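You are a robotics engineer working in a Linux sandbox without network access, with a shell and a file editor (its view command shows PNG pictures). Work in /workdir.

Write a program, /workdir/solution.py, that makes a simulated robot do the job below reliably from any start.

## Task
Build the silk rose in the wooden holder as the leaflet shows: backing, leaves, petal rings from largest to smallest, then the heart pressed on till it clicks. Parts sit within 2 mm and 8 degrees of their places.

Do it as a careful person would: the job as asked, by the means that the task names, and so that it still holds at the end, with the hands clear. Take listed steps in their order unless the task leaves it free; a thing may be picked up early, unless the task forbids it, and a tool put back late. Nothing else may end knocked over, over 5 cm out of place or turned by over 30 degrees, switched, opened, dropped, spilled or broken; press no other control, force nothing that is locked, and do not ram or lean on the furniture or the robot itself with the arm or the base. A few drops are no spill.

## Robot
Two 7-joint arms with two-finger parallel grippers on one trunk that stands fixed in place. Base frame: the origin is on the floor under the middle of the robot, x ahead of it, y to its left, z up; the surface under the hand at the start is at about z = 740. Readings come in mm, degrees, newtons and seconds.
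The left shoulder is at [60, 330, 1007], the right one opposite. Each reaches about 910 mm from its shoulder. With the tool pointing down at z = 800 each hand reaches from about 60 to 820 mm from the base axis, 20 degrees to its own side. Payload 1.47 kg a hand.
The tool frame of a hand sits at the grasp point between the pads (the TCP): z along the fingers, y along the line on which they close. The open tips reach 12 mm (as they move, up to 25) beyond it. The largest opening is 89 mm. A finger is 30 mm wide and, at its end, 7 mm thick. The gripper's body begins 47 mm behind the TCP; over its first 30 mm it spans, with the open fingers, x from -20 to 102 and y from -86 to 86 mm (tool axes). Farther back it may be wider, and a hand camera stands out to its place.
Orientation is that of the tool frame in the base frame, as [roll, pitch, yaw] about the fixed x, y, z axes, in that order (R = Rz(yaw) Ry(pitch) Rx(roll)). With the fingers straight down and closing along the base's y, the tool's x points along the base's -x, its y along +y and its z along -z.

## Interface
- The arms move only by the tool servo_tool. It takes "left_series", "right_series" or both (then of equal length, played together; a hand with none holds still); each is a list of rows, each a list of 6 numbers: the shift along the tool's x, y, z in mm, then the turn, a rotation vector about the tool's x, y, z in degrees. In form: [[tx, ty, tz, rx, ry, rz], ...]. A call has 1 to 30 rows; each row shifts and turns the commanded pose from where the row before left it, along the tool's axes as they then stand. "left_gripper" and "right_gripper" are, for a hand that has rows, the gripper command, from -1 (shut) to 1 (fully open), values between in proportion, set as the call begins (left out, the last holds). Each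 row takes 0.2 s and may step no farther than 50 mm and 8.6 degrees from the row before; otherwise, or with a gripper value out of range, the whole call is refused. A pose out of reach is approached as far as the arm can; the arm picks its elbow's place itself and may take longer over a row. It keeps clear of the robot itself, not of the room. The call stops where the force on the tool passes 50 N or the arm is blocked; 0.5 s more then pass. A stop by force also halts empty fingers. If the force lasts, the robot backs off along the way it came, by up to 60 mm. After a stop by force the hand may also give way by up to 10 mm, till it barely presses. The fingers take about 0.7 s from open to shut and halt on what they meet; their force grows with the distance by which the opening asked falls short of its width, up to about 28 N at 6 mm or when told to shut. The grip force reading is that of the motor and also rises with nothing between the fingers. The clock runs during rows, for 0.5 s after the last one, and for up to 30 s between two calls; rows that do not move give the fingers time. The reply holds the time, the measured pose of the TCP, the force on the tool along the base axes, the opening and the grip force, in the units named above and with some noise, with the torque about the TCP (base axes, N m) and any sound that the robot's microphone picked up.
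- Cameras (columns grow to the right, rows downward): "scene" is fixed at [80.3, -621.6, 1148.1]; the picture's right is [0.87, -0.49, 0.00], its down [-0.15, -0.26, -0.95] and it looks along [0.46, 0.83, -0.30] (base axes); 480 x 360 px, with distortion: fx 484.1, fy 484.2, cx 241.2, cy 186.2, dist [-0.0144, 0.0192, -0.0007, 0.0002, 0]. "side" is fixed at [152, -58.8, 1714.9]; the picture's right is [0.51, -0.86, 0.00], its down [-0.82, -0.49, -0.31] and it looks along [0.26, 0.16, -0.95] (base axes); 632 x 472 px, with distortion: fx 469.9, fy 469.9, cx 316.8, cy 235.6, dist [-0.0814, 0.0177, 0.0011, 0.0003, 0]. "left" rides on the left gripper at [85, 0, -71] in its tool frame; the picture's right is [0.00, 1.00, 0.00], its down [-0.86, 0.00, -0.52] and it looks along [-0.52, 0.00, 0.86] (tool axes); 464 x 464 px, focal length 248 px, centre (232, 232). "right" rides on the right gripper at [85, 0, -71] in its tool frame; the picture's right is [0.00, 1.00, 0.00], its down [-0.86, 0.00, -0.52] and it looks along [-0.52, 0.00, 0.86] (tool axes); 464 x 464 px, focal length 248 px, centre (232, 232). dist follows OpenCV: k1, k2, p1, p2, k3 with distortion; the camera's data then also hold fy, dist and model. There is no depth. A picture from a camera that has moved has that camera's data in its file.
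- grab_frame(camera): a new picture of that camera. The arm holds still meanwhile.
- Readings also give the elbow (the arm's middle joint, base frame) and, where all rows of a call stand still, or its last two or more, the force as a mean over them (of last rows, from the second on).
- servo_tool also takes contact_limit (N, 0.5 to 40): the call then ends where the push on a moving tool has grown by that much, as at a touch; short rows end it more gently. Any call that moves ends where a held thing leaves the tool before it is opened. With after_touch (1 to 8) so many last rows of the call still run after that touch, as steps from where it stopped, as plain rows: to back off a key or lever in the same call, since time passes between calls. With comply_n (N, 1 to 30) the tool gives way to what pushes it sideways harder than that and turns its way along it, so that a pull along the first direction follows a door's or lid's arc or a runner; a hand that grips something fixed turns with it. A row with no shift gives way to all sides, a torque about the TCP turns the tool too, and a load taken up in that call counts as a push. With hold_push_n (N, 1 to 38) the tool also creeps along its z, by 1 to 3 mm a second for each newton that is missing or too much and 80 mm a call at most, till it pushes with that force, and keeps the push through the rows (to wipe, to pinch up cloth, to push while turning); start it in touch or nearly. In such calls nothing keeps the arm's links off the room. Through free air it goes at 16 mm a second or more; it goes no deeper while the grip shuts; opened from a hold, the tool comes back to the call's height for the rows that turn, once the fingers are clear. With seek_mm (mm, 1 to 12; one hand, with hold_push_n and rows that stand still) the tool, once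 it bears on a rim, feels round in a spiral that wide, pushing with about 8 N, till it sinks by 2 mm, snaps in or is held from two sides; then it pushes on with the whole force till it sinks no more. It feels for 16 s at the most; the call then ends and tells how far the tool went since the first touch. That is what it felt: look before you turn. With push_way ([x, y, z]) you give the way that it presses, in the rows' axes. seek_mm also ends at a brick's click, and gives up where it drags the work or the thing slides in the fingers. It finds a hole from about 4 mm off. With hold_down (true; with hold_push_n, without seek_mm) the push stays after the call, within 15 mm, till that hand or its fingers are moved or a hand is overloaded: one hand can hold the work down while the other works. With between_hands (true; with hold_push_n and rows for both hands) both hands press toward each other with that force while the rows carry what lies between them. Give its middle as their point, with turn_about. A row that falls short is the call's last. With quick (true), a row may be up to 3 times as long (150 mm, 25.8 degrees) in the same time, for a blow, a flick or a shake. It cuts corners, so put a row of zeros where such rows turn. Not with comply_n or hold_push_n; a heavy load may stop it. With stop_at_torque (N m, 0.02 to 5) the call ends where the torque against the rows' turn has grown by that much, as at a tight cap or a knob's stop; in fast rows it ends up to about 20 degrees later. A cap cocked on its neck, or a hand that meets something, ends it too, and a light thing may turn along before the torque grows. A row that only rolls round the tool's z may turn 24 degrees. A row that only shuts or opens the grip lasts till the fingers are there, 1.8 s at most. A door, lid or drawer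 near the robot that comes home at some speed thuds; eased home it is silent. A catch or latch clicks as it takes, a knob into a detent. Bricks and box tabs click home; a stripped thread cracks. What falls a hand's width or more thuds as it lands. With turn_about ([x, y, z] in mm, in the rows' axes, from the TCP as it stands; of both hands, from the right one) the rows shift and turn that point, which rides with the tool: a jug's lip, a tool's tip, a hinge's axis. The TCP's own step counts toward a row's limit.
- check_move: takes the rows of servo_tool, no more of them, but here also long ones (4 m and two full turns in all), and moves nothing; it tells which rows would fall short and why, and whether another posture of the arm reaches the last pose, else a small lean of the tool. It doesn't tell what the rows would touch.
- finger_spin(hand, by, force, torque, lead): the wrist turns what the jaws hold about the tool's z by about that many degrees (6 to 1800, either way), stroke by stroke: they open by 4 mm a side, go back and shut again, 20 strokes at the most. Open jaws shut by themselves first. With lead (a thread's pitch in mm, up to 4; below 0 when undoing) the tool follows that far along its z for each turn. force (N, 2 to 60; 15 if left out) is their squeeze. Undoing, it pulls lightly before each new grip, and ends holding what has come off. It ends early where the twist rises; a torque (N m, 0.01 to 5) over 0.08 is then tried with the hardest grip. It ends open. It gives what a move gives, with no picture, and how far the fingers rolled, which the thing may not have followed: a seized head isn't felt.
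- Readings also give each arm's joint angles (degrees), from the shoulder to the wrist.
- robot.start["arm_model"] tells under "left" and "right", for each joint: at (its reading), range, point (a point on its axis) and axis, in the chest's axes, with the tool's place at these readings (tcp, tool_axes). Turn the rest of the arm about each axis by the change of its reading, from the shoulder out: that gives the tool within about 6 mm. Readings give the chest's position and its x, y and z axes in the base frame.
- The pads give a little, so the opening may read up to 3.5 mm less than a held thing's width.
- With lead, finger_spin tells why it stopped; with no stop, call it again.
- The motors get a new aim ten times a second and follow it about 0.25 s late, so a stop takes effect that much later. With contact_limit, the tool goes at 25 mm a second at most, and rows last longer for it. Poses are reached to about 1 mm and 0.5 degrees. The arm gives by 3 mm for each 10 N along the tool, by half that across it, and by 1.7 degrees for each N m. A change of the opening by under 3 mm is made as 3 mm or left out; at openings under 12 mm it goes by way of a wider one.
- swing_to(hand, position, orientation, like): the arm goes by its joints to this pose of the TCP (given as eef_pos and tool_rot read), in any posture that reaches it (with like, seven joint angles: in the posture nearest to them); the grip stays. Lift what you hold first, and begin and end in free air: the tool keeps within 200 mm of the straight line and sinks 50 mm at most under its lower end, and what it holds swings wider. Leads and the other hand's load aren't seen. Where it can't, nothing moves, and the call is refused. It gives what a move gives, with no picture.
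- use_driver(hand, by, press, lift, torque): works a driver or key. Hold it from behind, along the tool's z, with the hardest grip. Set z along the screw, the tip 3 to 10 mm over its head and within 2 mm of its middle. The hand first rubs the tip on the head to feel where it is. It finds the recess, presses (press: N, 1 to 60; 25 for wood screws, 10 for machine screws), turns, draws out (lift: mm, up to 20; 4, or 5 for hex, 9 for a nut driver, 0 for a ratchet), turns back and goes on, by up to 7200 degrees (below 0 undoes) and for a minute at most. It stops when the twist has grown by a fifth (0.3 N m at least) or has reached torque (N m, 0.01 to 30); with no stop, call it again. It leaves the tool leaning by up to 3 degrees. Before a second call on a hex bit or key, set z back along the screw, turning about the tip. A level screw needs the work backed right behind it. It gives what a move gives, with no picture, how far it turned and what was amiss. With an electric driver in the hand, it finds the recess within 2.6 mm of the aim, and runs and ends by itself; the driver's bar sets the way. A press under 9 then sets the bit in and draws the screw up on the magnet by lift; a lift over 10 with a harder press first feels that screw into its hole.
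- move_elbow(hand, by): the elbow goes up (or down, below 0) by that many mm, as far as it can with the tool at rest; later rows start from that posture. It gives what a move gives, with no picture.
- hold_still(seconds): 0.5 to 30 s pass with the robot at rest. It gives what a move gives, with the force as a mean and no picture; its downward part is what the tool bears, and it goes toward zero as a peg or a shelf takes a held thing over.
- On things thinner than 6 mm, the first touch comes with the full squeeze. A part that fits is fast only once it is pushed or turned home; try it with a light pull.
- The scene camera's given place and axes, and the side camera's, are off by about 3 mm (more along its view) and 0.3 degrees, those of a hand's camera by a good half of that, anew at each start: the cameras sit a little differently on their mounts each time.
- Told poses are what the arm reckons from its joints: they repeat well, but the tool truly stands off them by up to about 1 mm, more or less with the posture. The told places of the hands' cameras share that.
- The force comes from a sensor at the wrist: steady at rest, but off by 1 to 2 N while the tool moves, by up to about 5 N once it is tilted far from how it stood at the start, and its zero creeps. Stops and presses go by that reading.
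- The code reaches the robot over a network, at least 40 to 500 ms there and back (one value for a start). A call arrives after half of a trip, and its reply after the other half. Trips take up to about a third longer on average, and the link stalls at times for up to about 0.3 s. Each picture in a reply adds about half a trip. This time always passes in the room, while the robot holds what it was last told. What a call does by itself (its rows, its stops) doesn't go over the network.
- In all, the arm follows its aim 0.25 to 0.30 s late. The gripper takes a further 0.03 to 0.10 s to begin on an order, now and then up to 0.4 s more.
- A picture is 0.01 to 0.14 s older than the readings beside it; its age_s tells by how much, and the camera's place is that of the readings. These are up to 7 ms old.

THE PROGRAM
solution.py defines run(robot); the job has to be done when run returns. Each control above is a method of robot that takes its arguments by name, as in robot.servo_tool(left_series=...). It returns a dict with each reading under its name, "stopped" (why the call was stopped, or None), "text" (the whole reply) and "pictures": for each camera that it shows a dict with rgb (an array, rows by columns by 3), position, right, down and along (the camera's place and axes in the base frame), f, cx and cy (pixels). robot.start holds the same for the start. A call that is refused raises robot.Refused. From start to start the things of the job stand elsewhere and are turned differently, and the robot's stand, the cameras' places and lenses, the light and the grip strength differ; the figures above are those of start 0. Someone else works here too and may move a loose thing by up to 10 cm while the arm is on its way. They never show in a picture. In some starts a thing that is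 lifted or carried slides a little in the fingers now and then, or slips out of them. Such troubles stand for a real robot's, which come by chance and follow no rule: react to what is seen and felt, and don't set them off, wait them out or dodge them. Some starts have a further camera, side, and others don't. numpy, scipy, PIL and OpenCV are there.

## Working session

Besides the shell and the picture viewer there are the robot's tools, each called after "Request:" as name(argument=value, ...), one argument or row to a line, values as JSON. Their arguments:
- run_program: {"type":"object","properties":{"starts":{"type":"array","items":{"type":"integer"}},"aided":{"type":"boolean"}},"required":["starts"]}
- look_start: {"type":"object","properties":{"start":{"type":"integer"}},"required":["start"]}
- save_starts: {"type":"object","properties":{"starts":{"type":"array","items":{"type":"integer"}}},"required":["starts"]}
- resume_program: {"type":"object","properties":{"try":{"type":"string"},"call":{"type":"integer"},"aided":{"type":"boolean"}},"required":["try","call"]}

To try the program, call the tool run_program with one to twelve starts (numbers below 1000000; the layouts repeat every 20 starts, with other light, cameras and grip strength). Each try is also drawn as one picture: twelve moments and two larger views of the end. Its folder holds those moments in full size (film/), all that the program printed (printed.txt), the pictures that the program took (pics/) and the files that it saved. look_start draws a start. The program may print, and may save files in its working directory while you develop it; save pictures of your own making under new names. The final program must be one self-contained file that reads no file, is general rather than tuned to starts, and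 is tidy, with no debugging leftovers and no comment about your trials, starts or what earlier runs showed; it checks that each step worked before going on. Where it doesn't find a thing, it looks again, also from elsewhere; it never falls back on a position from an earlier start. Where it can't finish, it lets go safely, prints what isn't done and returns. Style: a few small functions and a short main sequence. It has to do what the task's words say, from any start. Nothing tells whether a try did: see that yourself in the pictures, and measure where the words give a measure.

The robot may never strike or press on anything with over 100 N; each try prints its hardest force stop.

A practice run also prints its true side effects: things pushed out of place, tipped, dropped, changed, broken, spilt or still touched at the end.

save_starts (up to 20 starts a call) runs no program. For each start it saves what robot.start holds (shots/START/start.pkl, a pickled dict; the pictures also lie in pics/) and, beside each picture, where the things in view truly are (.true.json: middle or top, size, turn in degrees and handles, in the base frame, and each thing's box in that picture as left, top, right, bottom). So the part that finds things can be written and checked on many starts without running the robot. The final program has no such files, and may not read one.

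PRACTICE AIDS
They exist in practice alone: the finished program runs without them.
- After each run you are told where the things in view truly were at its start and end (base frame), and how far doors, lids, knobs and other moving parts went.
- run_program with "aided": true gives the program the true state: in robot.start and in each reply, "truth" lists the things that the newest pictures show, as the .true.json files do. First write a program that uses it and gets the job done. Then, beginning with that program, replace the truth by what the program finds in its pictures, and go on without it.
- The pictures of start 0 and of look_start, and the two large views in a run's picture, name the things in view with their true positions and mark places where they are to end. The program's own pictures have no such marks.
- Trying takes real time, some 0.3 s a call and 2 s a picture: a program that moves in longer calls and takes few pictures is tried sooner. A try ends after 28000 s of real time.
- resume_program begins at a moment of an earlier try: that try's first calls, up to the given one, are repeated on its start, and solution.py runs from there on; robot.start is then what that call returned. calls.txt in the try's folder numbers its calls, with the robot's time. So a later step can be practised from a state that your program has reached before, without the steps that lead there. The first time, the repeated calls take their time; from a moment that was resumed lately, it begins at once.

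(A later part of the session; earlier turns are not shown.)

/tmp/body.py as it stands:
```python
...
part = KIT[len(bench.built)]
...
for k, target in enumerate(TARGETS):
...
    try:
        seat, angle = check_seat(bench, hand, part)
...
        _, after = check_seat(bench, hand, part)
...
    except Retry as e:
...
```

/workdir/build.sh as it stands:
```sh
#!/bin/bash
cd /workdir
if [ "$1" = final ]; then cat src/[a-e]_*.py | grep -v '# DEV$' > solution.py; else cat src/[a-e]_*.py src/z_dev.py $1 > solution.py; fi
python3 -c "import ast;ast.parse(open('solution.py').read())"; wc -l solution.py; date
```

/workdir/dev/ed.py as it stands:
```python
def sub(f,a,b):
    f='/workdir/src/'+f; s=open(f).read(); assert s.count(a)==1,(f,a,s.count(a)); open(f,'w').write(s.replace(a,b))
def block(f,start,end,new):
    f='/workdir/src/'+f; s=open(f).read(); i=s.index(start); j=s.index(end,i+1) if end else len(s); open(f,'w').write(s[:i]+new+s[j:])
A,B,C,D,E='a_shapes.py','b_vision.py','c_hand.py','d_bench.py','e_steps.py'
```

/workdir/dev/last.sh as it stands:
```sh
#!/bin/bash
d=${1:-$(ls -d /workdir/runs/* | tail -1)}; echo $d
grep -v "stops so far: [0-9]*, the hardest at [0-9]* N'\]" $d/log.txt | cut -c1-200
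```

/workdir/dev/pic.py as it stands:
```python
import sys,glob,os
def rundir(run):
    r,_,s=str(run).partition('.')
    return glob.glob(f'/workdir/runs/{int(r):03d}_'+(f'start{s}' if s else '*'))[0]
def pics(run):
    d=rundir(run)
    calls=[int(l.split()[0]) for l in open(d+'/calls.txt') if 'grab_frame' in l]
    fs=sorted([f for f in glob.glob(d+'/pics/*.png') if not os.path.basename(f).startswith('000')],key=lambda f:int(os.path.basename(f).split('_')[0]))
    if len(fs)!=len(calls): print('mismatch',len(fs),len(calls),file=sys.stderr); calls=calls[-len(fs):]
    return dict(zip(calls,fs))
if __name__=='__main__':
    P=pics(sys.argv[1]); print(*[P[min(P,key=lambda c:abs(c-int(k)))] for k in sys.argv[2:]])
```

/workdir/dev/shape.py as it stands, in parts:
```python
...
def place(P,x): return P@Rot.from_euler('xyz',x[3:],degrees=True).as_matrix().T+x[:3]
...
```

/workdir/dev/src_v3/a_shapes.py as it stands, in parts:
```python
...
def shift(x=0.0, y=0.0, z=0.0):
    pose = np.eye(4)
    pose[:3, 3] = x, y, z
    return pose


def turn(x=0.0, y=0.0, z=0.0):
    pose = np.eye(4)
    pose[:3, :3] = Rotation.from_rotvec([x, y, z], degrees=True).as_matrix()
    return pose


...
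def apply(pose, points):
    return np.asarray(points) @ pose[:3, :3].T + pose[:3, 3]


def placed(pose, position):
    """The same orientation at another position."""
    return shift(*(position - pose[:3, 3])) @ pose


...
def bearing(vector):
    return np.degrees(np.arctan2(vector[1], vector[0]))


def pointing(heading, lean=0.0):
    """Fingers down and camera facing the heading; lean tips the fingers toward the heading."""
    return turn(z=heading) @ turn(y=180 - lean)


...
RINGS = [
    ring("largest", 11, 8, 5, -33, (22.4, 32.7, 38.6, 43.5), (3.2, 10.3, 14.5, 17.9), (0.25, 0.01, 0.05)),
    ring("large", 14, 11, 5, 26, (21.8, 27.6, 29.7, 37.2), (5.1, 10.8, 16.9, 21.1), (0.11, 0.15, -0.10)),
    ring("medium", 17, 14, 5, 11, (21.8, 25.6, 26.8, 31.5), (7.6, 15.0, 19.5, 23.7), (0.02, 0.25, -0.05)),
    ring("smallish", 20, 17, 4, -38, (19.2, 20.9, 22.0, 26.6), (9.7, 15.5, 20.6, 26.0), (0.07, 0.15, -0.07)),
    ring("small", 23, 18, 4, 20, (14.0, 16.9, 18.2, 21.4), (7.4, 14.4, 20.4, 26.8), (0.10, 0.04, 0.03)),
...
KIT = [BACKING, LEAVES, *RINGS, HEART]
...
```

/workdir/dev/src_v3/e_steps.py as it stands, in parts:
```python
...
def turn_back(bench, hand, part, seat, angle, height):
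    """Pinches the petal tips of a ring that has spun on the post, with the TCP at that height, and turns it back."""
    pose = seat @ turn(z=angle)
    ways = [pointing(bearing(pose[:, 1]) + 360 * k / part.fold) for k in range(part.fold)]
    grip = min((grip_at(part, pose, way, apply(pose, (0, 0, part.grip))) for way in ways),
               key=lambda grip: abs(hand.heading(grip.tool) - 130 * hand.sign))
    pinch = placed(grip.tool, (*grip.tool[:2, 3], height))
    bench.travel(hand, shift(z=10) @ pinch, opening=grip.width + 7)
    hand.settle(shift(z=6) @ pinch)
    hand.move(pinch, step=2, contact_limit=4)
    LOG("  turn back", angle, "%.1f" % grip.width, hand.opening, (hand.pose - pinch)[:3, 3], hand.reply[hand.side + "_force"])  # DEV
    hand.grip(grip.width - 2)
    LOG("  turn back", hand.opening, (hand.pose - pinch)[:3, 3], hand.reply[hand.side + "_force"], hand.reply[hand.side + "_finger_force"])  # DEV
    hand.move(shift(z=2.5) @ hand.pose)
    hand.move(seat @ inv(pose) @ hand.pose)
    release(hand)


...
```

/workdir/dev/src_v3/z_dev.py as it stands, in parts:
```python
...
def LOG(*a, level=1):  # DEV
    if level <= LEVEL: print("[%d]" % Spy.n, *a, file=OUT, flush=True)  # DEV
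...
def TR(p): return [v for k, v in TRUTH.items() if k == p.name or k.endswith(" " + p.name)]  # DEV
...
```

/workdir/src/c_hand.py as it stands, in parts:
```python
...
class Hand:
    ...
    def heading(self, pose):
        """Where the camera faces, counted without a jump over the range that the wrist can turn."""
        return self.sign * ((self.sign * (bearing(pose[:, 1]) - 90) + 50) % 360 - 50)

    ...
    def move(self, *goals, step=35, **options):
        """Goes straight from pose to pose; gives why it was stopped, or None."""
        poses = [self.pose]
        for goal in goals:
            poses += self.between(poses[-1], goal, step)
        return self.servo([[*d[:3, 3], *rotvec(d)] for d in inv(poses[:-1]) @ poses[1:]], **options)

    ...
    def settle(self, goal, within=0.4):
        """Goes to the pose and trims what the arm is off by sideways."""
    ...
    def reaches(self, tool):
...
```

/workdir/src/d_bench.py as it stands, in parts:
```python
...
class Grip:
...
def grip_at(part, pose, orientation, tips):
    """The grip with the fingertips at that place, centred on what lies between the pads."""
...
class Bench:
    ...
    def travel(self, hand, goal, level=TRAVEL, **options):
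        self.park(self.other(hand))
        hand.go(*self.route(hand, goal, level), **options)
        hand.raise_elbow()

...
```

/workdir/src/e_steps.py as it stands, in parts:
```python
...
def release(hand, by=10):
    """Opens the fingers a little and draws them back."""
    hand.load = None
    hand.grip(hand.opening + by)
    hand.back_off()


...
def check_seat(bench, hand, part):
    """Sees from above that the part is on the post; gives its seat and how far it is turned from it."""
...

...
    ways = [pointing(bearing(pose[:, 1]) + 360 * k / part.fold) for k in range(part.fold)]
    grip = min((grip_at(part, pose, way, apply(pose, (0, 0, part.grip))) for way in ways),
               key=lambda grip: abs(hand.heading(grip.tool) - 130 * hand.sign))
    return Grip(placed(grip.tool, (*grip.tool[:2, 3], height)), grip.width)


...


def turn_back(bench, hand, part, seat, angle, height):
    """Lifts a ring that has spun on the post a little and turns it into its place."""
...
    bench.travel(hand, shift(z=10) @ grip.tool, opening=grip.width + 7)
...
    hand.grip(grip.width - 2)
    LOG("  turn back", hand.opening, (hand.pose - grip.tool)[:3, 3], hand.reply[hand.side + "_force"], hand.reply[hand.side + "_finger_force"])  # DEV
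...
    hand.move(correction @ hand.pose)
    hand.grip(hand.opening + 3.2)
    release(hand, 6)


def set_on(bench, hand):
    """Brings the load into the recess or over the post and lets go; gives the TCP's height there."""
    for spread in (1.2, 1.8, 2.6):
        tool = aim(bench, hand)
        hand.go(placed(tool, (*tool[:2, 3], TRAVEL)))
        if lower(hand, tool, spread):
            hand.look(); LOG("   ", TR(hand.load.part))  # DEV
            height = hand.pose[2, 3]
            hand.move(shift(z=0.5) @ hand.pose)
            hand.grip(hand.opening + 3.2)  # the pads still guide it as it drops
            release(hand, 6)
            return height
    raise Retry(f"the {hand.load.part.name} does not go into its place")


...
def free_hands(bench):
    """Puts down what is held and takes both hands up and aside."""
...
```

Request:
resume_program(
  try="057_start151",
  call=284,
  aided=true,
)

```text
start 151: the program crashed; ended at 956 s after 211 calls; force stops 0; side effects: none; picture: runs/063_start151/film.png
truly, at the start (base frame, mm): brooch backing middle [479.0, -98.0, 760.0], turned 151.0 degrees; leaf collar middle [414.0, 379.0, 747.0], turned -124.0 degrees; largest petal ring middle [518.0, -208.0, 750.0], turned 140.0 degrees; large petal ring middle [396.0, 28.0, 752.0], turned -95.0 degrees; medium petal ring middle [386.0, -210.0, 753.0], turned -70.0 degrees; smallish petal ring middle [367.0, 122.0, 754.0], turned -49.0 degrees; small petal ring middle [365.0, 226.0, 754.0], turned 0.0 degrees; smallest petal ring middle [555.0, 169.0, 753.0], turned -67.0 degrees; rose heart middle [566.0, 103.0, 750.0], turned -123.0 degrees; leaflet middle [713.0, 197.0, 873.0], turned -93.0 degrees; large yellow ribbon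 reel middle [762.0, -350.0, 753.0], turned -70.0 degrees
truly, at the end (base frame, mm): brooch backing middle [516.0, 101.0, 785.0], turned 158.0 degrees; leaf collar middle [524.0, 115.0, 780.0], turned 153.0 degrees; largest petal ring middle [518.0, 101.0, 785.0], turned 129.0 degrees; large petal ring middle [516.0, 101.0, 791.0], turned -88.0 degrees; medium petal ring middle [517.0, 101.0, 795.0], turned -85.0 degrees; smallish petal ring middle [517.0, 101.0, 799.0], turned -85.0 degrees; small petal ring middle [516.0, 101.0, 802.0], turned 10.0 degrees; smallest petal ring middle [516.0, 100.0, 805.0], turned -81.0 degrees; rose heart middle [538.0, -12.0, 750.0], turned -43.0 degrees; leaflet middle [713.0, 197.0, 873.0], turned -93.0 degrees; brown stock box middle [762.0, 550.0, 769.0], turned -91.0 degrees
9.0, -85.0, -85.0, 5.0]
left head 154 w 32.5 from 29 to 17 got 34 [([518.0, 100.0], -58.0, 0, [791.0, 818.0])] [159.0, 156.0, 133.0, -84.0, -80.0, -80.0, 10.0]
left head 64 w 32.4 from 33 to 0 got 12 [([517.0, 100.0], -81.0, 0, [791.0, 818.0])] [157.0, 149.0, 125.0, -92.0, -88.0, -88.0, -1.0]
left head 154 w 32.6 from 11 to -40 got -40 [([517.0, 100.0], -132.0, 0, [791.0, 818.0])] [154.0, 146.0, 122.0, -95.0, -91.0, -91.0, -18.0]
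left head 154 w 32.7 from -41 to 0 got 1 [([516.0, 100.0], -90.0, 0, [791.0, 818.0])] [157.0, 149.0, 125.0, -92.0, -88.0, -88.0, -9.0]
left head 64 w 32.4 from 1 to 55 got 58 [([516.0, 100.0], -34.0, 0, [791.0, 818.0])] [161.0, 153.0, 130.0, -87.0, -83.0, -83.0, 3.0]
left head 64 w 32.5 from 58 to 0 got -4 [([516.0, 100.0], -96.0, 0, [791.0, 818.0])] [159.0, 152.0, 128.0, -89.0, -85.0, -85.0, -1.0]
right head -116 w 32.6 from -4 to 8 got 9 [([516.0, 100.0], -83.0, 0, [791.0, 818.0])] [160.0, 152.0, 128.0, -89.0, -85.0, -85.0, 0.0]
right head -116 w 32.0 from 9 to 0 got 2 [([517.0, 100.0], -91.0, 0, [791.0, 818.0])] [161.0, 153.0, 129.0, -88.0, -84.0, -84.0, 1.0]
right head -116 w 32.4 from 1 to -25 got 7 [([516.0, 100.0], -85.0, 0, [791.0, 818.0])] [159.0, 151.0, 127.0, -90.0, -88.0, -88.0, 5.0]
right head -116 w 32.1 from 7 to 0 got 0 [([516.0, 101.0], -91.0, 0, [791.0, 818.0])] [159.0, 151.0, 127.0, -90.0, -87.0, -87.0, 5.0]
right head -116 w 32.4 from 0 to 47 got 39 [([516.0, 100.0], -52.0, 0, [791.0, 818.0])] [160.0, 155.0, 131.0, -86.0, -82.0, -82.0, 24.0]
Traceback (most recent call last):
  File "solution.py", line 1200, in run
    _, after = check_seat(bench, hand, part)
               ~~~~~~~~~~^^^^^^^^^^^^^^^^^^^
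  File "solution.py", line 1025, in check_seat
    bench.travel(hand, shift(*bench.centre, TRAVEL) @ pointing(hand.heading(hand.pose)) @ shift(x=-CAMERA[0]))
    ~~~~~~~~~~~~^^^^^^^^^^^^^^^^^^^^^^^^^^^^^^^^^^^^^^^^^^^^^^^^^^^^^^^^^^^^^^^^^^^^^^^^^^^^^^^^^^^^^^^^^^^^^^
  File "solution.py", line 721, in travel
    hand.go(*self.route(hand, goal, level), **options)
    ~~~~~~~^^^^^^^^^^^^^^^^^^^^^^^^^^^^^^^^^^^^^^^^^^^
  File "solution.py", line 512, in go
    raise Retry(f"the {self.side} hand did not arrive: {stopped or 'out of reach'}")
<run_path>.Retry: the right hand did not arrive: out of reach
```

```bash
cd /workdir && dev/last.sh | grep "turn back\|!\|short\|swing"
```

```text
[289]   turn back [  0.   0. -36.] 32.5 head 64 40.7 [ 0.  -0.   0.2] [0.5, -0.5, 0.8]
[290]    ! ['stopped in row 1 (left hand): the held thing left the tool; the commanded pose is now the measured one']
[290]   turn back 30.4 [-0.7  0.7  0.4] [0.8, -0.5, 0.6] 0.0
[306]   turn back [  0.   0. -34.] 32.7 head 154 40.7 [ 0.2 -0.3 -0.2] [-0.2, 0.0, 0.9]
[307]    ! ['stopped in row 2 (left hand): the held thing left the tool; the commanded pose is now the measured one']
[307]   turn back 30.8 [ 0.8  0.  -0. ] [-0.3, 0.1, 0.8] 0.4
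[320]   turn back [  0.   0. -25.] 32.6 head 154 40.7 [-0.7 -0.6 -0.5] [-0.4, 0.0, 0.8]
[321]    ! ['stopped in row 3 (left hand): the held thing left the tool; the commanded pose is now the measured one']
[321]   turn back 30.8 [-0.9  0.3 -0.3] [-0.2, 0.1, 0.8] 0.1
[335]   turn back [  0.   0. -12.] 32.5 head 154 40.7 [-0.3  0.2 -0.1] [-0.3, 0.1, 0.8]
[336]   turn back 30.4 [-0.5  0.2 -0.3] [-0.2, 0.0, 0.8] 0.0
[351]   turn back [  0.   0. -33.] 32.4 head 64 40.5 [-1.1 -0.2 -1. ] [0.5, -0.2, 1.0]
[352]    ! ['stopped in row 4 (left hand): the held thing left the tool; the commanded pose is now the measured one']
[352]   turn back 31.7 [-0.6 -0.3 -0.6] [0.4, -0.3, 0.8] 2.6
[363]   turn back [  0.   0. -51.] 32.6 head 154 40.0 [-0.4 -0.3 -1. ] [-0.6, 0.6, 0.6]
[364]   turn back 32.8 [-0.1 -0.1 -0.9] [-0.5, 0.5, 0.7] 17.3
[375]   turn back [ 0.  0. 41.] 32.7 head 154 39.6 [-0.8 -0.4  0.3] [-0.6, 0.4, 0.6]
[376]   turn back 32.3 [-0.8  0.2  0.9] [-0.3, 0.1, 2.7] 17.0
[389]   turn back [ 0.  0. 54.] 32.4 head 64 39.2 [0.  0.3 0.3] [0.5, 0.0, 0.8]
[390]   turn back 32.3 [-0.1  0.3  0.3] [0.2, 0.5, 0.9] 18.2
[402]   turn back [  0.   0. -58.] 32.5 head 64 39.2 [ 0.2  0.3 -0.5] [0.5, 0.7, 0.2]
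[403]   turn back 32.8 [ 0.2  0.3 -0.3] [0.6, 0.6, 0.5] 18.8
[423]   turn back [ 0.  0. 12.] 32.6 head -116 39.2 [ 0.1 -0.   0.8] [-0.2, -0.1, 1.0]
[424]   turn back 32.3 [ 0.1 -0.1 -0.3] [-0.1, -0.1, 0.7] 17.5
[436]   turn back [ 0.  0. -9.] 32.0 head -116 39.2 [ 0.1  0.1 -0.5] [-0.1, 0.0, 0.7]
[437]   turn back 31.9 [ 0.1  0.5 -0.2] [0.1, -0.4, 0.7] 16.3
[450]   turn back [  0.   0. -26.] 32.4 head -116 38.7 [0.3 0.3 0.3] [0.1, -0.1, 0.6]
[451]    ! ['stopped in row 3 (right hand): the held thing left the tool; the commanded pose is now the measured one']
[451]   turn back 30.8 [ 0.5  0.3 -0. ] [0.1, 0.1, 0.7] 0.1
[464]   turn back [ 0.  0. -7.] 32.1 head -116 40.7 [-0.2  0.4 -0.4] [0.3, 0.2, 0.7]
[465]   turn back 31.9 [-0.3 -0.1 -0.4] [0.2, 0.2, 0.5] 17.2
[477]   turn back [ 0.  0. 47.] 32.4 head -116 38.7 [ 0.4 -0.4 -0.1] [0.1, 0.0, 0.4]
[478]    ! ['stopped in row 3 (right hand): the held thing left the tool; the commanded pose is now the measured one']
[478]   turn back 29.9 [ 0.3 -0.1 -0.2] [0.1, -0.1, 0.9] 0.8
[489]   turn back [  0.   0. -40.] 32.6 head -116 40.0 [ 0.3 -0.4  0.9] [0.4, -0.4, 1.0]
[490]   turn back 30.8 [-0.   0.  -0.1] [0.0, 0.3, 0.9] 0.0
[495] short [-53.4   1.1  -8.3] yaw 0.0 tilt 8.8 [438.4  65.6 875. ] -155.44074959695735 [39.2, 70.9, 43.7, 24.9, 134.5, -83.1, -148.2]
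```

```bash
cd /workdir/dev && cat > /tmp/e.py <<'E'
from ed import *
block(E,'def pinch(','def set_on(','''def flat_pinch(hand, part, pose, height):
    """A grip on the petal tips of the topmost ring, with the TCP at that height."""
    ways = [pointing(bearing(pose[:, 1]) + 360 * k / part.fold) for k in range(part.fold)]
    grip = min((grip_at(part, pose, way, apply(pose, (0, 0, part.grip))) for way in ways),
               key=lambda grip: abs(hand.heading(grip.tool) - 130 * hand.sign))
    return Grip(placed(grip.tool, (*grip.tool[:2, 3], height)), grip.width)


def corner_pinch(hand, part, pose, below, correction):
    """A grip on a ring that lies deep, with the pads' corners between the four petals of the ring below."""
    ways = [pointing(bearing(below[:, 0]) + angle, LEAN) for angle in range(45, 360, 90)]
    return max((grip_at(part, pose, way, apply(pose, (0, 0, DEPTH)) + 15 * way[:3, 0]) for way in ways),
               key=lambda grip: (hand.reaches(grip.tool), hand.reaches(correction @ grip.tool), grip.width))


def turn_back(bench, hand, part, seat, angle, height):
    """Lifts a ring that has spun on the post a little and turns it into its place."""
    pose, deep = seat @ turn(z=angle), part in RINGS[4:]
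    correction, below = seat @ inv(pose), bench.seat(bench.built[-1])
    grip = corner_pinch(hand, part, pose, below, correction) if deep else flat_pinch(hand, part, pose, height)
    bench.travel(hand, shift(z=10) @ grip.tool, opening=grip.width + 7)
    hand.settle(shift(z=7) @ grip.tool)
    hand.move(grip.tool, step=1 if deep else 2, contact_limit=2 if deep else 4)
    LOG("  turn back", angle, "%.1f head %.0f" % (grip.width, hand.heading(grip.tool)), hand.opening, (hand.pose - grip.tool)[:3, 3], hand.reply[hand.side + "_force"])  # DEV
    hand.grip(grip.width - 2)
    LOG("  turn back", hand.opening, (hand.pose - grip.tool)[:3, 3], hand.reply[hand.side + "_force"], hand.reply[hand.side + "_finger_force"])  # DEV
    hand.move(shift(z=6 if deep else 2.5) @ hand.pose, step=3)
    hand.move(correction @ hand.pose)
    hand.grip(hand.opening + 3.2)
    release(hand, 6)


''')
sub(E,'''                pose = seat @ turn(z=angle)
                turn_back(bench, hand, pinch(bench, hand, part, pose, height), seat @ inv(pose))
''','''                turn_back(bench, hand, part, seat, angle, height)
''')
E
PYTHONPATH=. python3 /tmp/e.py; cat > spin_body.py <<'E'
part = KIT[len(bench.built)]
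def state(): return [(v[1], v[2]) for v in TR(part)], [round(v[1]) for p in bench.built for v in TR(p)]
for k, target in enumerate(TARGETS):
    hand = bench.hands[3 * k // len(TARGETS) // 2]
    try:
        seat, angle = check_seat(bench, hand, part)
        turn_back(bench, hand, part, seat @ turn(z=target), angle - target, 0)
        _, after = check_seat(bench, hand, part)
        LOG("RESULT", hand.side, "from", angle, "to", target, "got", after, *state())
    except Retry as e:
        LOG("RESULT", e); free_hands(bench)
E
(echo "globals().update(LEAN=-40, DEPTH=19.5); TARGETS = [0, -13, 0, 17, 0, -40, 0, 29, 0, 8, 0, -25, 0, 47, 0]"; cat spin_body.py) > /tmp/body.py; python3 resume.py 58.151 281 /tmp/body.py 284
```

```text
1207 solution.py
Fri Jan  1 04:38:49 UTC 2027
```

Request:
resume_program(
  try="057_start151",
  call=284,
  aided=true,
)

```text
start 151: the program ran to its end; ended at 1016 s after 232 calls; force stops 0; side effects: none; picture: runs/064_start151/film.png
truly, at the start (base frame, mm): brooch backing middle [479.0, -98.0, 760.0], turned 151.0 degrees; leaf collar middle [414.0, 379.0, 747.0], turned -124.0 degrees; largest petal ring middle [518.0, -208.0, 750.0], turned 140.0 degrees; large petal ring middle [396.0, 28.0, 752.0], turned -95.0 degrees; medium petal ring middle [386.0, -210.0, 753.0], turned -70.0 degrees; smallish petal ring middle [367.0, 122.0, 754.0], turned -49.0 degrees; small petal ring middle [365.0, 226.0, 754.0], turned 0.0 degrees; smallest petal ring middle [555.0, 169.0, 753.0], turned -67.0 degrees; rose heart middle [566.0, 103.0, 750.0], turned -123.0 degrees; leaflet middle [713.0, 197.0, 873.0], turned -93.0 degrees; large yellow ribbon reel middle [762.0, -350.0, 753.0], turned -70.0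 degrees
truly, at the end (base frame, mm): brooch backing middle [516.0, 100.0, 785.0], turned 155.0 degrees; leaf collar middle [523.0, 114.0, 780.0], turned 151.0 degrees; largest petal ring middle [517.0, 101.0, 785.0], turned 126.0 degrees; large petal ring middle [516.0, 101.0, 791.0], turned -97.0 degrees; medium petal ring middle [517.0, 101.0, 795.0], turned -97.0 degrees; smallish petal ring middle [517.0, 101.0, 799.0], turned -97.0 degrees; small petal ring middle [516.0, 100.0, 802.0], turned 38.0 degrees; smallest petal ring middle [516.0, 100.0, 805.0], turned -55.0 degrees; rose heart middle [538.0, -12.0, 750.0], turned -43.0 degrees; leaflet middle [713.0, 197.0, 873.0], turned -93.0 degrees; brown stock box middle [762.0, 550.0, 769.0], turned -91.0 degrees
```

```bash
cd /workdir && dev/last.sh | grep "turn back\|!\|short\|swing\|RESULT" | cut -c1-130
```

```text
[291]   turn back 36 32.2 head 154 40.7 [ 0.4 -0.6  0.1] [-0.3, 0.5, 0.6]
[292]    ! ['stopped in row 2 (left hand): the held thing left the tool; the commanded pose is now the measured one']
[292]   turn back 29.9 [ 0.1 -0.2 -0.2] [0.0, 0.3, 0.8] 0.5
[299] RESULT left from 36 to 0 got 46 [(-46.0, 0)] [157, 148, 124, -93, -90, -90, 0]
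[306]   turn back 60 31.5 head 154 39.2 [ 0.3 -0.4  0. ] [-0.5, 0.1, 2.0]
[307]   turn back 29.3 [ 0.2 -0.4  0. ] [-0.5, -0.1, 1.2] 0.2
[314] RESULT left from 47 to -13 got 39 [(-44.0, 7)] [157, 148, 124, -93, -88, -88, 2]
[324]   turn back 40 31.9 head 154 38.1 [ 0.8 -0.4  0. ] [-0.6, 0.1, 2.0]
[325]    ! ['stopped in row 4 (left hand): the held thing left the tool; the commanded pose is now the measured one']
[325]   turn back 29.7 [ 0.5 -1.  -0.4] [-0.3, -0.1, 0.8] 0.1
[332] RESULT left from 40 to 0 got 47 [(-46.0, 0)] [161, 155, 131, -87, -87, -87, 3]
[340]   turn back 30 32.7 head 64 38.5 [0.3 0.1 0.3] [0.7, -0.1, 1.1]
[341]   turn back 32.8 [0.3 0.1 0.4] [0.5, 0.0, 0.7] 17.5
[348] RESULT left from 47 to 17 got 28 [(-63.0, 0)] [160, 155, 131, -87, -87, -87, 2]
[358]   turn back 28 32.5 head 154 39.2 [-0.2 -0.3  0.1] [-0.3, 0.1, 1.7]
[359]   turn back 32.3 [ 0.5  0.7 -0.2] [-0.4, 0.4, 0.7] 17.8
[367] RESULT left from 28 to 0 got -1 [(-93.0, 0)] [160, 155, 131, -86, -86, -86, 4]
[372]   turn back 39 32.2 head 154 38.5 [ 0.2  0.2 -0. ] [-0.6, 0.7, 1.3]
[373]   turn back 32.8 [ 0.1  0.2 -0. ] [-0.5, 0.6, 0.5] 17.8
[380] RESULT left from -1 to -40 got -41 [(-133.0, 0)] [160, 155, 131, -87, -87, -87, 3]
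[385]   turn back -40 31.7 head 64 38.5 [0.6 0.7 0.4] [0.6, 0.2, 1.4]
[386]   turn back 30.4 [0.6 0.6 0.4] [0.5, 0.5, 1.0] 2.3
[393] RESULT left from -40 to 0 got -11 [(-103.0, 0)] [161, 156, 132, -85, -85, -85, 5]
[406]   turn back -40 32.7 head 64 38.5 [-0.2  0.3  0.4] [0.4, 0.4, 1.0]
[407]   turn back 32.8 [-0.3  0.9  0.3] [0.7, 0.5, 0.3] 18.3
[414] RESULT left from -11 to 29 got 27 [(-65.0, 0)] [161, 156, 132, -86, -86, -86, 4]
[421]   turn back 27 32.5 head 154 38.7 [0.6 0.1 0.7] [-0.4, 0.9, 0.3]
[422]   turn back 32.3 [0.4 0.  0.7] [1.1, 1.5, 2.3] 17.4
[429] RESULT left from 27 to 0 got 0 [(-91.0, 0)] [160, 155, 131, -87, -87, -87, 3]
[435]   turn back -7 32.4 head 64 38.1 [-0.2 -0.1  1. ] [0.8, 0.3, 0.1]
[436]   turn back 32.3 [-0.1 -0.2  0.6] [0.8, 0.0, 0.0] 18.0
[443] RESULT left from 1 to 8 got 10 [(-83.0, 0)] [161, 155, 131, -87, -87, -87, 3]
[447] swing left [4.8, 21.0, -45.3, 101.3, -163.9, -64.6, 44.0]
[453]   turn back 9 32.0 head -116 39.2 [0.3 0.1 0.7] [0.3, -0.4, 1.6]
[454]   turn back 31.9 [-0.  -0.2  0.4] [0.4, 0.1, 0.5] 17.4
[461] RESULT right from 9 to 0 got 2 [(-90.0, 0)] [161, 156, 132, -86, -86, -86, 4]
[467]   turn back 27 32.3 head -116 38.7 [-0.3 -1.   0.5] [0.1, 0.0, 0.6]
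[468]   turn back 32.3 [-0.4 -1.   0.4] [0.1, 0.0, 0.5] 18.1
[476] RESULT right from 2 to -25 got -24 [(-115.0, 0)] [159, 154, 130, -88, -88, -88, -3]
[481]   turn back -24 32.5 head -116 38.5 [-0.4  0.6  0.5] [0.1, 0.1, 2.1]
[482]   turn back 32.8 [-0.4  0.4 -0.1] [0.1, 0.0, 0.6] 17.9
[489] RESULT right from -24 to 0 got 4 [(-88.0, 0)] [158, 154, 130, -89, -89, -89, 1]
[494]   turn back -43 32.3 head -116 38.5 [ 0.5 -0.1  0.9] [-0.1, 0.2, 0.8]
[495]   turn back 32.3 [ 0.2 -0.3  0.4] [0.1, 0.1, 0.4] 17.6
[502] RESULT right from 4 to 47 got 46 [(-45.0, 0)] [159, 154, 130, -88, -88, -88, 45]
[507]   turn back 46 32.7 head -116 40.0 [ 0.4 -0.7  2.8] [0.1, 0.5, 0.2]
[508]   turn back 30.4 [ 0.1 -0.6  3.5] [0.0, 0.1, 0.2] 0.1
[516] RESULT right from 46 to 0 got 36 [(-55.0, 0)] [155, 151, 126, -97, -97, -97, 38]
```

```bash
cd /workdir/dev && cat > /tmp/e.py <<'E'
from ed import *
sub(E,'''    ways = [pointing(bearing(below[:, 0]) + angle, LEAN) for angle in range(45, 360, 90)]
    return max((grip_at(part, pose, way, apply(pose, (0, 0, DEPTH)) + 15 * way[:3, 0]) for way in ways),
               key=lambda grip: (hand.reaches(grip.tool), hand.reaches(correction @ grip.tool), grip.width))
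''','''    ways = [pointing(bearing(below[:, 0]) + angle, lean) for angle in range(45, 360, 90) for lean in (-40, 40)]
    corner = apply(pose, (0, 0, DEPTH))
    return max((grip_at(part, pose, way, corner + 15 * way[:3, 0] * np.sign(way[2, 0])) for way in ways),
               key=lambda grip: (hand.reaches(grip.tool), hand.reaches(correction @ grip.tool), grip.width))
''')
sub(E,'hand.grip(grip.width - 2)','hand.grip(grip.width - (5 if deep else 2))')
sub(E,'shift(z=6 if deep else 2.5)','shift(z=7 if deep else 2.5)')
sub(E,'"%.1f head %.0f" % (grip.width, hand.heading(grip.tool))','"%.1f head %.0f lean %+.0f" % (grip.width, hand.heading(grip.tool), -np.sign(grip.tool[2, 0]))')
E
PYTHONPATH=. python3 /tmp/e.py; (echo "globals().update(DEPTH=19.5); TARGETS = [0, -13, 0, 17, 0, -40, 0, 29, 0, 8, 0, -25, 0, 47, 0]"; cat spin_body.py) > /tmp/body.py; python3 resume.py 58.151 281 /tmp/body.py 284
```

```text
1208 solution.py
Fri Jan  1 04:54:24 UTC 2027
```

Request:
resume_program(
  try="057_start151",
  call=284,
  aided=true,
)

```text
start 151: the program ran to its end; ended at 1017 s after 235 calls; force stops 0; side effects: none; picture: runs/065_start151/film.png
truly, at the start (base frame, mm): brooch backing middle [479.0, -98.0, 760.0], turned 151.0 degrees; leaf collar middle [414.0, 379.0, 747.0], turned -124.0 degrees; largest petal ring middle [518.0, -208.0, 750.0], turned 140.0 degrees; large petal ring middle [396.0, 28.0, 752.0], turned -95.0 degrees; medium petal ring middle [386.0, -210.0, 753.0], turned -70.0 degrees; smallish petal ring middle [367.0, 122.0, 754.0], turned -49.0 degrees; small petal ring middle [365.0, 226.0, 754.0], turned 0.0 degrees; smallest petal ring middle [555.0, 169.0, 753.0], turned -67.0 degrees; rose heart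 middle [566.0, 103.0, 750.0], turned -123.0 degrees; leaflet middle [713.0, 197.0, 873.0], turned -93.0 degrees; large yellow ribbon reel middle [762.0, -350.0, 753.0], turned -70.0 degrees
truly, at the end (base frame, mm): brooch backing middle [516.0, 100.0, 785.0], turned 167.0 degrees; leaf collar middle [521.0, 114.0, 780.0], turned 158.0 degrees; largest petal ring middle [517.0, 100.0, 785.0], turned 134.0 degrees; large petal ring middle [515.0, 100.0, 791.0], turned -84.0 degrees; medium petal ring middle [516.0, 101.0, 795.0], turned -79.0 degrees; smallish petal ring middle [517.0, 100.0, 799.0], turned -88.0 degrees; small petal ring middle [517.0, 100.0, 802.0], turned 2.0 degrees; smallest petal ring middle [516.0, 99.0, 805.0], turned -91.0 degrees; rose heart middle [538.0, -12.0, 750.0], turned -43.0 degrees; leaflet middle [713.0, 197.0, 873.0], turned -93.0 degrees; brown stock box middle [762.0, 550.0, 769.0], turned -91.0 degrees
```

```bash
cd /workdir && dev/last.sh | grep "turn back\|!\|short\|swing\|RESULT" | cut -c1-130
```

```text
[291]   turn back 36 32.2 head 154 lean -1 40.7 [ 0.4 -0.6  0.1] [-0.3, 0.5, 0.6]
[292]    ! ['stopped in row 3 (left hand): the held thing left the tool; the commanded pose is now the measured one']
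[292]   turn back 26.8 [ 0.2 -0.8 -0.4] [-0.5, -0.2, 1.5] 0.3
[299] RESULT left from 36 to 0 got 50 [(-44.0, 0)] [158, 149, 125, -92, -86, -86, 4]
[302] short [ 6.1 -0.8 25.6] yaw 0.1 tilt 27.9 [520.6  98.7 849. ] 154.5 [30.9, 68.0, -20.2, 31.0, -162.2, -94.8, 175.3]
[302] RESULT the left hand did not arrive: out of reach
[303] swing left [1.5, 19.8, -41.1, 101.4, -165.7, -64.1, 45.7]
[309]   turn back 47 31.5 head 154 lean -1 38.7 [0.7 0.5 1. ] [-0.2, 0.2, 1.2]
[310]   turn back 26.8 [0.6 0.5 1. ] [-0.2, 0.2, 1.0] 0.0
[317] RESULT left from 47 to 0 got 52 [(-39.0, 5)] [160, 151, 127, -90, -85, -85, 5]
[330]   turn back 32 32.7 head 64 lean -1 39.6 [ 0.2 -0.3  0.7] [0.8, -0.4, 1.7]
[331]   turn back 32.3 [ 0.2 -0.1  0.5] [0.5, -0.6, 0.8] 15.6
[338] RESULT left from 49 to 17 got 35 [(-57.0, 0)] [159, 150, 125, -91, -88, -88, 2]
[347]   turn back 35 32.2 head 154 lean -1 38.5 [-0.4  0.1  0.3] [-0.6, 0.2, 0.7]
[348]    ! ['stopped in row 3 (left hand): the held thing left the tool; the commanded pose is now the measured one']
[348]   turn back 27.5 [-0.5  0.2  0.3] [-0.6, 0.3, 0.5] 0.0
[356] RESULT left from 35 to 0 got 47 [(-45.0, 0)] [159, 150, 125, -92, -84, -84, 6]
[362]   turn back 87 31.5 head 154 lean -1 39.6 [0.2 0.1 0.1] [-0.9, 0.8, 2.3]
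[363]   turn back 26.8 [-0.2  0.  -0.1] [-0.4, 0.4, 0.7] 0.0
[370] RESULT left from 47 to -40 got 33 [(-59.0, 0)] [159, 149, 125, -93, -87, -87, 3]
[377]   turn back 33 32.4 head 64 lean -1 38.7 [ 0.1 -0.1  0.4] [0.3, 0.1, 1.0]
[378]   turn back 32.3 [0.  0.  0.3] [0.4, 0.2, 0.9] 16.7
[385] RESULT left from 33 to 0 got 16 [(-76.0, 0)] [162, 152, 127, -91, -85, -93, -8]
[392]   turn back -13 32.7 head 154 lean -1 41.1 [ 0.1 -0.4  0.3] [-0.3, 0.8, 0.4]
[393]   turn back 32.8 [-0.3 -0.3  0.1] [-0.7, 1.0, 0.4] 16.2
[403] RESULT left from 16 to 29 got 32 [(-60.0, 0)] [163, 154, 130, -88, -83, -90, 0]
[413]   turn back 32 32.3 head 154 lean -1 38.5 [-0.3 -0.3 -0.1] [-0.4, 0.7, 0.8]
[414]   turn back 31.9 [-0.2 -0.  -0. ] [-0.6, 0.8, 0.2] 18.0
[421] RESULT left from 32 to 0 got 0 [(-91.0, 0)] [164, 155, 131, -87, -82, -89, 1]
[428]   turn back -7 32.4 head 64 lean -1 36.3 [-0.2  0.2  0.4] [0.9, 0.3, 0.1]
[429]   turn back 32.3 [0.1 0.3 0.4] [0.8, 0.1, 0.1] 16.2
[436] RESULT left from 1 to 8 got 9 [(-82.0, 0)] [164, 155, 130, -87, -82, -89, 1]
[449]   turn back 9 32.0 head -116 lean -1 39.2 [0.1 0.3 0.4] [0.0, 0.1, 2.3]
[450]   turn back 31.9 [-0.2 -0.5 -0.5] [0.0, 0.3, 0.4] 17.9
[457] RESULT right from 9 to 0 got 3 [(-91.0, 0)] [165, 156, 132, -86, -81, -88, 2]
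[463]   turn back 25 32.4 head -116 lean -1 38.7 [0.1 0.6 0.4] [-0.1, 0.1, 1.1]
[464]   turn back 32.3 [0.1 0.4 0.3] [0.1, 0.2, 0.6] 18.1
[472] RESULT right from 0 to -25 got -22 [(-113.0, 0)] [166, 157, 133, -85, -80, -87, 3]
[478]   turn back -22 32.6 head -116 lean -1 38.5 [0.4 0.3 0.3] [-0.2, -0.1, 2.0]
[479]   turn back 32.8 [-0.  -0.3 -0.5] [0.2, 0.1, 1.0] 16.4
[486] RESULT right from -22 to 0 got -2 [(-93.0, 0)] [166, 157, 133, -85, -80, -88, 2]
[494]   turn back -48 32.5 head -116 lean -1 38.5 [-0.1  0.3  0.6] [0.2, 0.3, 0.9]
[495]   turn back 32.3 [-0.2  0.3  0.6] [0.1, 0.1, 0.4] 17.9
[502] RESULT right from -1 to 47 got 48 [(-42.0, 0)] [165, 156, 132, -86, -81, -89, 1]
[510]   turn back 49 32.7 head -116 lean -1 39.2 [ 0.3 -0.5  1.3] [0.0, 0.0, 0.5]
[511]   turn back 32.8 [ 0.6 -0.5  0.4] [0.0, -0.1, 0.3] 15.2
[519] RESULT right from 49 to 0 got 0 [(-91.0, 0)] [167, 158, 134, -84, -79, -88, 2]
```

```bash
cd /workdir/dev && cat > /tmp/e.py <<'E'
from ed import *
sub(E,'for lean in (-40, 40)]\n    corner','for lean in (LEAN, -LEAN)]\n    corner')
sub(E,'key=lambda grip: (hand.reaches(grip.tool), hand.reaches(correction @ grip.tool), grip.width))','key=lambda grip: (hand.reaches(grip.tool), 15 <= bearing((inv(pose) @ grip.tool)[:, 1]) % 60 < 45))')
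sub(E,'def corner_pinch(hand, part, pose, below, correction):','def corner_pinch(hand, part, pose, below):')
sub(E,'corner_pinch(hand, part, pose, below, correction) if','corner_pinch(hand, part, pose, below) if')
sub(E,'''    hand.move(correction @ hand.pose)
''','''    hand.move(correction @ hand.pose)
    LOG("  turn back", hand.joints)  # DEV
''')
E
PYTHONPATH=. python3 /tmp/e.py; (echo "globals().update(DEPTH=20.5, LEAN=28); TARGETS = [0, -13, 0, 17, 0, -40, 0, 55, 0, 8, 0, -25, 0, 47, 0]"; cat spin_body.py) > /tmp/body.py; python3 resume.py 58.151 281 /tmp/body.py 284
```

```text
1209 solution.py
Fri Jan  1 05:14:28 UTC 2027
```

Request:
resume_program(
  try="057_start151",
  call=284,
  aided=true,
)

```text
start 151: the program ran to its end; ended at 1009 s after 240 calls; force stops 0; side effects: none; picture: runs/066_start151/film.png
truly, at the start (base frame, mm): brooch backing middle [479.0, -98.0, 760.0], turned 151.0 degrees; leaf collar middle [414.0, 379.0, 747.0], turned -124.0 degrees; largest petal ring middle [518.0, -208.0, 750.0], turned 140.0 degrees; large petal ring middle [396.0, 28.0, 752.0], turned -95.0 degrees; medium petal ring middle [386.0, -210.0, 753.0], turned -70.0 degrees; smallish petal ring middle [367.0, 122.0, 754.0], turned -49.0 degrees; small petal ring middle [365.0, 226.0, 754.0], turned 0.0 degrees; smallest petal ring middle [555.0, 169.0, 753.0], turned -67.0 degrees; rose heart middle [566.0, 103.0, 750.0], turned -123.0 degrees; leaflet middle [713.0, 197.0, 873.0], turned -93.0 degrees; large yellow ribbon reel middle [762.0, -350.0, 753.0], turned -70.0 degrees
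truly, at the end (base frame, mm): brooch backing middle [517.0, 100.0, 785.0], turned 157.0 degrees; leaf collar middle [524.0, 112.0, 780.0], turned 149.0 degrees; largest petal ring middle [517.0, 99.0, 785.0], turned 125.0 degrees; large petal ring middle [516.0, 99.0, 791.0], turned -92.0 degrees; medium petal ring middle [517.0, 100.0, 795.0], turned -86.0 degrees; smallish petal ring middle [517.0, 100.0, 799.0], turned -86.0 degrees; small petal ring middle [516.0, 99.0, 802.0], turned 4.0 degrees; smallest petal ring middle [516.0, 100.0, 805.0], turned -90.0 degrees; rose heart middle [538.0, -12.0, 750.0], turned -43.0 degrees; leaflet middle [713.0, 197.0, 873.0], turned -93.0 degrees; brown stock box middle [762.0, 550.0, 769.0], turned -91.0 degrees
```

```bash
cd /workdir && dev/last.sh | grep "turn back\|!\|short\|swing\|RESULT" | sed 's/turn back//' | cut -c1-120
```

```text
[289]    36 32.5 head 64 lean +1 40.7 [0.3 0.  0.1] [-0.1, -1.2, 0.1]
[290]    32.3 [0.3 0.  0.3] [-0.1, -1.2, -0.1] 17.8
[292]    [7.3, 13.4, 26.6, 127.1, -52.8, 39.0, -77.0]
[297] RESULT left from 36 to 0 got 0 [(-92.0, 0)] [157, 148, 124, -93, -89, -87, -3]
[310]    13 32.4 head 64 lean +1 38.5 [-0.7  0.3 -0.9] [-0.1, -1.5, 0.4]
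[311]    32.3 [-0.5  0.1 -0.5] [-0.1, -1.2, 0.3] 16.1
[313]    [16.0, 18.5, 21.9, 118.0, -44.9, 53.8, -62.1]
[318] RESULT left from 0 to -13 got -9 [(-101.0, 0)] [158, 149, 125, -92, -88, -88, -3]
[324]    -9 32.7 head 64 lean +1 41.1 [ 0.  -0.  -0.3] [-0.5, -1.1, 0.2]
[325]    32.8 [-0.1 -0.1 -0.2] [-0.3, -1.0, 0.1] 16.3
[327]    [20.7, 24.8, 18.6, 107.1, -37.4, 66.3, -47.7]
[332] RESULT left from -9 to 0 got -1 [(-92.0, 0)] [157, 149, 125, -92, -88, -88, -2]
[345]    -17 32.4 head 64 lean +1 38.7 [-0.4 -0.8 -0.7] [-0.2, -1.0, 0.1]
[346]    32.3 [-0.8 -0.4 -0.4] [-0.3, -1.0, -0.1] 18.4
[348]    [21.5, 26.9, 17.8, 103.4, -34.3, 70.3, -42.7]
[353] RESULT left from 0 to 17 got 19 [(-73.0, 0)] [157, 149, 125, -92, -88, -88, -1]
[361]    19 32.7 head 154 lean +1 41.1 [-0.3 -0.3  0.2] [0.2, -1.2, -0.1]
[362]    32.8 [-0.3 -0.3  0.2] [0.3, -1.1, -0.3] 16.5
[364]    [16.7, 38.8, 17.9, 82.8, -15.8, 88.2, -6.2]
[369] RESULT left from 19 to 0 got 1 [(-91.0, 0)] [158, 149, 125, -92, -88, -88, -1]
[376]    41 32.4 head 64 lean +1 38.7 [ 0.1  0.  -0.4] [-0.5, -0.7, 0.1]
[377]    32.3 [ 0.2 -0.1 -1.1] [-0.4, -0.6, 0.2] 18.5
[379]    [11.2, 12.1, 21.5, 129.1, -53.4, 34.5, -81.0]
[384] RESULT left from 1 to -40 got -37 [(-130.0, 0)] [157, 149, 125, -92, -88, -88, 2]
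[391]    -38 32.6 head 154 lean +1 41.1 [ 0.1 -0.1  0.6] [0.6, -1.0, 0.2]
[392]    32.3 [ 0.1 -0.   0.7] [0.4, -0.7, 0.3] 16.1
[394]    [15.2, 33.8, 6.3, 90.0, 12.1, 80.3, 29.4]
[399] RESULT left from -38 to 0 got -2 [(-92.0, 0)] [157, 149, 125, -92, -87, -87, 3]
[405]    -56 32.5 head 64 lean +1 38.5 [0.2 0.1 0.3] [-0.3, -0.1, -0.5]
[406]    32.3 [0.1 0.1 0.3] [-0.1, -0.5, -0.4] 16.3
[408]    [28.7, 34.8, 5.0, 87.9, -14.9, 83.1, -21.1]
[413] RESULT left from -1 to 55 got 56 [(-36.0, 0)] [159, 151, 127, -90, -86, -86, 4]
[425]    57 32.5 head 64 lean +1 38.5 [-0.5  0.2 -0.9] [-0.3, -0.5, 0.0]
[426]    32.8 [-0.6  0.3 -0.9] [0.0, -0.3, -0.3] 18.4
[428]    [19.1, 9.3, 9.1, 133.9, -52.0, 21.7, -98.3]
[433] RESULT left from 57 to 0 got -1 [(-93.0, 0)] [159, 151, 127, -90, -86, -86, 4]
[438]    -10 32.5 head 64 lean +1 39.2 [-0.3 -0.  -0.3] [-0.1, -0.8, -0.4]
[439]    32.3 [-0.3 -0.1 -0.2] [-0.4, -0.6, -0.7] 16.1
[441]    [37.2, 23.3, -0.1, 107.9, -29.4, 63.1, -51.8]
[446] RESULT left from -2 to 8 got 11 [(-82.0, 0)] [159, 151, 127, -90, -86, -86, 4]
[454]    11 31.9 head -116 lean -1 39.2 [-0.2  0.1 -0.1] [0.2, 0.1, 0.6]
[455]    31.9 [-0.9 -0.1  0.6] [0.5, 0.1, 0.9] 18.8
[457]    [57.4, 26.1, -13.2, 114.1, 37.8, 15.0, -41.2]
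[462] RESULT right from 11 to 0 got 1 [(-91.0, 0)] [159, 151, 127, -90, -83, -83, 6]
[468]    25 32.4 head -116 lean -1 38.7 [-0.2  0.3  0.1] [0.1, -0.1, 0.7]
[469]    32.3 [-0.2  0.3  0.2] [0.1, 0.2, 0.3] 16.2
[471]    [71.6, 28.8, -27.0, 114.4, 33.8, 13.6, -20.1]
[476] RESULT right from 0 to -25 got -20 [(-112.0, 0)] [159, 150, 126, -91, -84, -84, 6]
[482]    -20 32.6 head -116 lean -1 39.6 [-0.6  0.8  0.1] [0.2, -0.3, 0.5]
[483]    32.8 [-0.7  0.9  0.1] [0.3, 0.0, 0.7] 15.9
[485]    [49.9, 28.3, -11.4, 106.2, 47.7, 33.9, -81.5]
[490] RESULT right from -20 to 0 got -3 [(-94.0, 0)] [158, 150, 126, -91, -84, -84, 6]
[500]    -50 32.5 head -116 lean -1 38.5 [-0.6 -0.6 -0.3] [0.0, 0.2, 0.6]
[501]    32.3 [-0.3 -0.8  0. ] [0.1, 0.4, 0.6] 17.5
[503]    [40.0, 34.6, -5.8, 93.0, 39.9, 53.9, -103.9]
[508] RESULT right from -3 to 47 got 47 [(-43.0, 0)] [159, 150, 126, -91, -85, -85, 5]
[515]    48 32.7 head -116 lean -1 41.1 [0.  0.1 0.4] [-0.1, 0.1, 0.4]
[516]    32.8 [0.  0.1 0.4] [-0.1, 0.1, 0.2] 16.0
[518]    [91.7, 38.1, -48.4, 111.6, 31.2, 20.2, 11.6]
[524] RESULT right from 48 to 0 got 2 [(-90.0, 0)] [157, 149, 125, -92, -86, -86, 4]
```

```bash
cd /workdir && python3 - <<'E'
import glob,re,collections,numpy as np
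d=collections.defaultdict(list)
for f in sorted(glob.glob('runs/0[3-5]*/log.txt')):
    for l in open(f):
        m=re.search(r'lowered \[(.*?)\] entry ([\d.]+)',l)
        if m: d[float(m[2])].append(float(m[1].split()[2]))
for k,v in sorted(d.items()): print(39.5-k,len(v),np.percentile(v,[0,10,50,90,100]))
E
grep -h "after" runs/058_start151/log.txt; sed -n '/^def flat_pinch/,/^def press_heart/p' src/e_steps.py | grep -v "# DEV"; cd dev; python3 - <<'E'
from pic import *
P=pics('57.151')
print([ (c,os.path.basename(P[c])[4]) for c in sorted(P) if 100<c<260])
E
```

```text
36.5 23 [-0.1   0.    0.4   3.48  4.  ]
31.0 16 [0.5 0.7 1.3 2.6 2.6]
26.0 16 [4.7  4.9  6.1  7.35 8.2 ]
23.0 14 [5.8  5.93 6.95 7.98 8.2 ]
20.0 14 [5.6  6.03 6.5  7.31 7.5 ]
17.0 16 [5.2  5.5  6.55 7.3  9.8 ]
14.0 14 [2.1  3.12 4.95 6.01 7.  ]
11.0 15 [-0.2  -0.06  0.6   0.8   1.1 ]
8.0 17 [-0.5  -0.32 -0.1   0.2   0.3 ]
[91]     after [([517.0, 101.0, 785.0], 152.0, 0, [765.0, 805.0])]
[117]     after [([526.0, 114.0, 780.0], 149.0, 0, [773.0, 788.0])]
[174]     after [([518.0, 101.0, 786.0], 124.0, 0, [776.0, 795.0])]
[198]     after [([517.0, 101.0, 791.0], -90.0, 0, [779.0, 803.0])]
[225]     after [([518.0, 101.0, 795.0], -89.0, 0, [782.0, 808.0])]
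[250]     after [([517.0, 101.0, 799.0], -88.0, 0, [785.0, 813.0])]
[281]     after [([517.0, 100.0, 802.0], 91.0, 0, [788.0, 816.0])]
[309]     after [([516.0, 100.0, 805.0], -87.0, 0, [791.0, 818.0])]
def flat_pinch(hand, part, pose, height):
    """A grip on the petal tips of the topmost ring, with the TCP at that height."""
    ways = [pointing(bearing(pose[:, 1]) + 360 * k / part.fold) for k in range(part.fold)]
    grip = min((grip_at(part, pose, way, apply(pose, (0, 0, part.grip))) for way in ways),
               key=lambda grip: abs(hand.heading(grip.tool) - 130 * hand.sign))
    return Grip(placed(grip.tool, (*grip.tool[:2, 3], height)), grip.width)


def corner_pinch(hand, part, pose, below):
    """A grip on a ring that lies deep, with the pads' corners between the four petals of the ring below."""
    ways = [pointing(bearing(below[:, 0]) + angle, lean) for angle in range(45, 360, 90) for lean in (LEAN, -LEAN)]
    corner = apply(pose, (0, 0, DEPTH))
    return max((grip_at(part, pose, way, corner + 15 * way[:3, 0] * np.sign(way[2, 0])) for way in ways),
               key=lambda grip: (hand.reaches(grip.tool), 15 <= bearing((inv(pose) @ grip.tool)[:, 1]) % 60 < 45))


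def turn_back(bench, hand, part, seat, angle, height):
    """Lifts a ring that has spun on the post a little and turns it into its place."""
    pose, deep = seat @ turn(z=angle), part in RINGS[4:]
    correction, below = seat @ inv(pose), bench.seat(bench.built[-1])
    grip = corner_pinch(hand, part, pose, below) if deep else flat_pinch(hand, part, pose, height)
    bench.travel(hand, shift(z=10) @ grip.tool, opening=grip.width + 7)
    hand.settle(shift(z=7) @ grip.tool)
    hand.move(grip.tool, step=1 if deep else 2, contact_limit=2 if deep else 4)
    hand.grip(grip.width - (5 if deep else 2))
    hand.move(shift(z=7 if deep else 2.5) @ hand.pose, step=3)
    hand.move(correction @ hand.pose)
    hand.grip(hand.opening + 3.2)
    release(hand, 6)


def set_on(bench, hand):
    """Brings the load into the recess or over the post and lets go; gives the TCP's height there."""
    for spread in (1.2, 1.8, 2.6):
        tool = aim(bench, hand)
        hand.go(placed(tool, (*tool[:2, 3], TRAVEL)))
        if lower(hand, tool, spread):
            height = hand.pose[2, 3]
            hand.move(shift(z=0.5) @ hand.pose)
            hand.grip(hand.opening + 3.2)  # the pads still guide it as it drops
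            release(hand, 6)
            return height
    raise Retry(f"the {hand.load.part.name} does not go into its place")


def mount(bench, part):
    if part in bench.loose:
        hand = fetch(bench, part)
        height = set_on(bench, hand)
    else:  # it may have slipped into its place
        hand, height = min(bench.hands, key=lambda hand: hand.distance(bench.centre)), None
    if part is HEART:
        press_heart(bench, hand)
    else:
        seat, angle = check_seat(bench, hand, part)
        for _ in range(3):
            if height and part in RINGS and abs(angle) > 5:
                turn_back(bench, hand, part, seat, angle, height)
                seat, angle = check_seat(bench, hand, part)
    bench.built.append(part)


def press_heart(bench, hand):
[(102, 'r'), (105, 'l'), (107, 'l'), (110, 'l'), (112, 'l'), (116, 'l'), (127, 'l'), (133, 'r'), (136, 'r'), (139, 'r'), (141, 'r'), (145, 'r'), (155, 'r'), (159, 'l'), (161, 'l'), (164, 'l'), (166, 'l'), (170, 'l'), (180, 'l'), (183, 'r'), (185, 'r'), (190, 'r'), (192, 'r'), (196, 'r'), (209, 'r'), (212, 'l'), (214, 'l'), (217, 'l'), (219, 'l'), (223, 'l'), (235, 'l'), (237, 'l'), (239, 'l'), (242, 'l'), (244, 'l'), (248, 'l'), (258, 'l')]
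```

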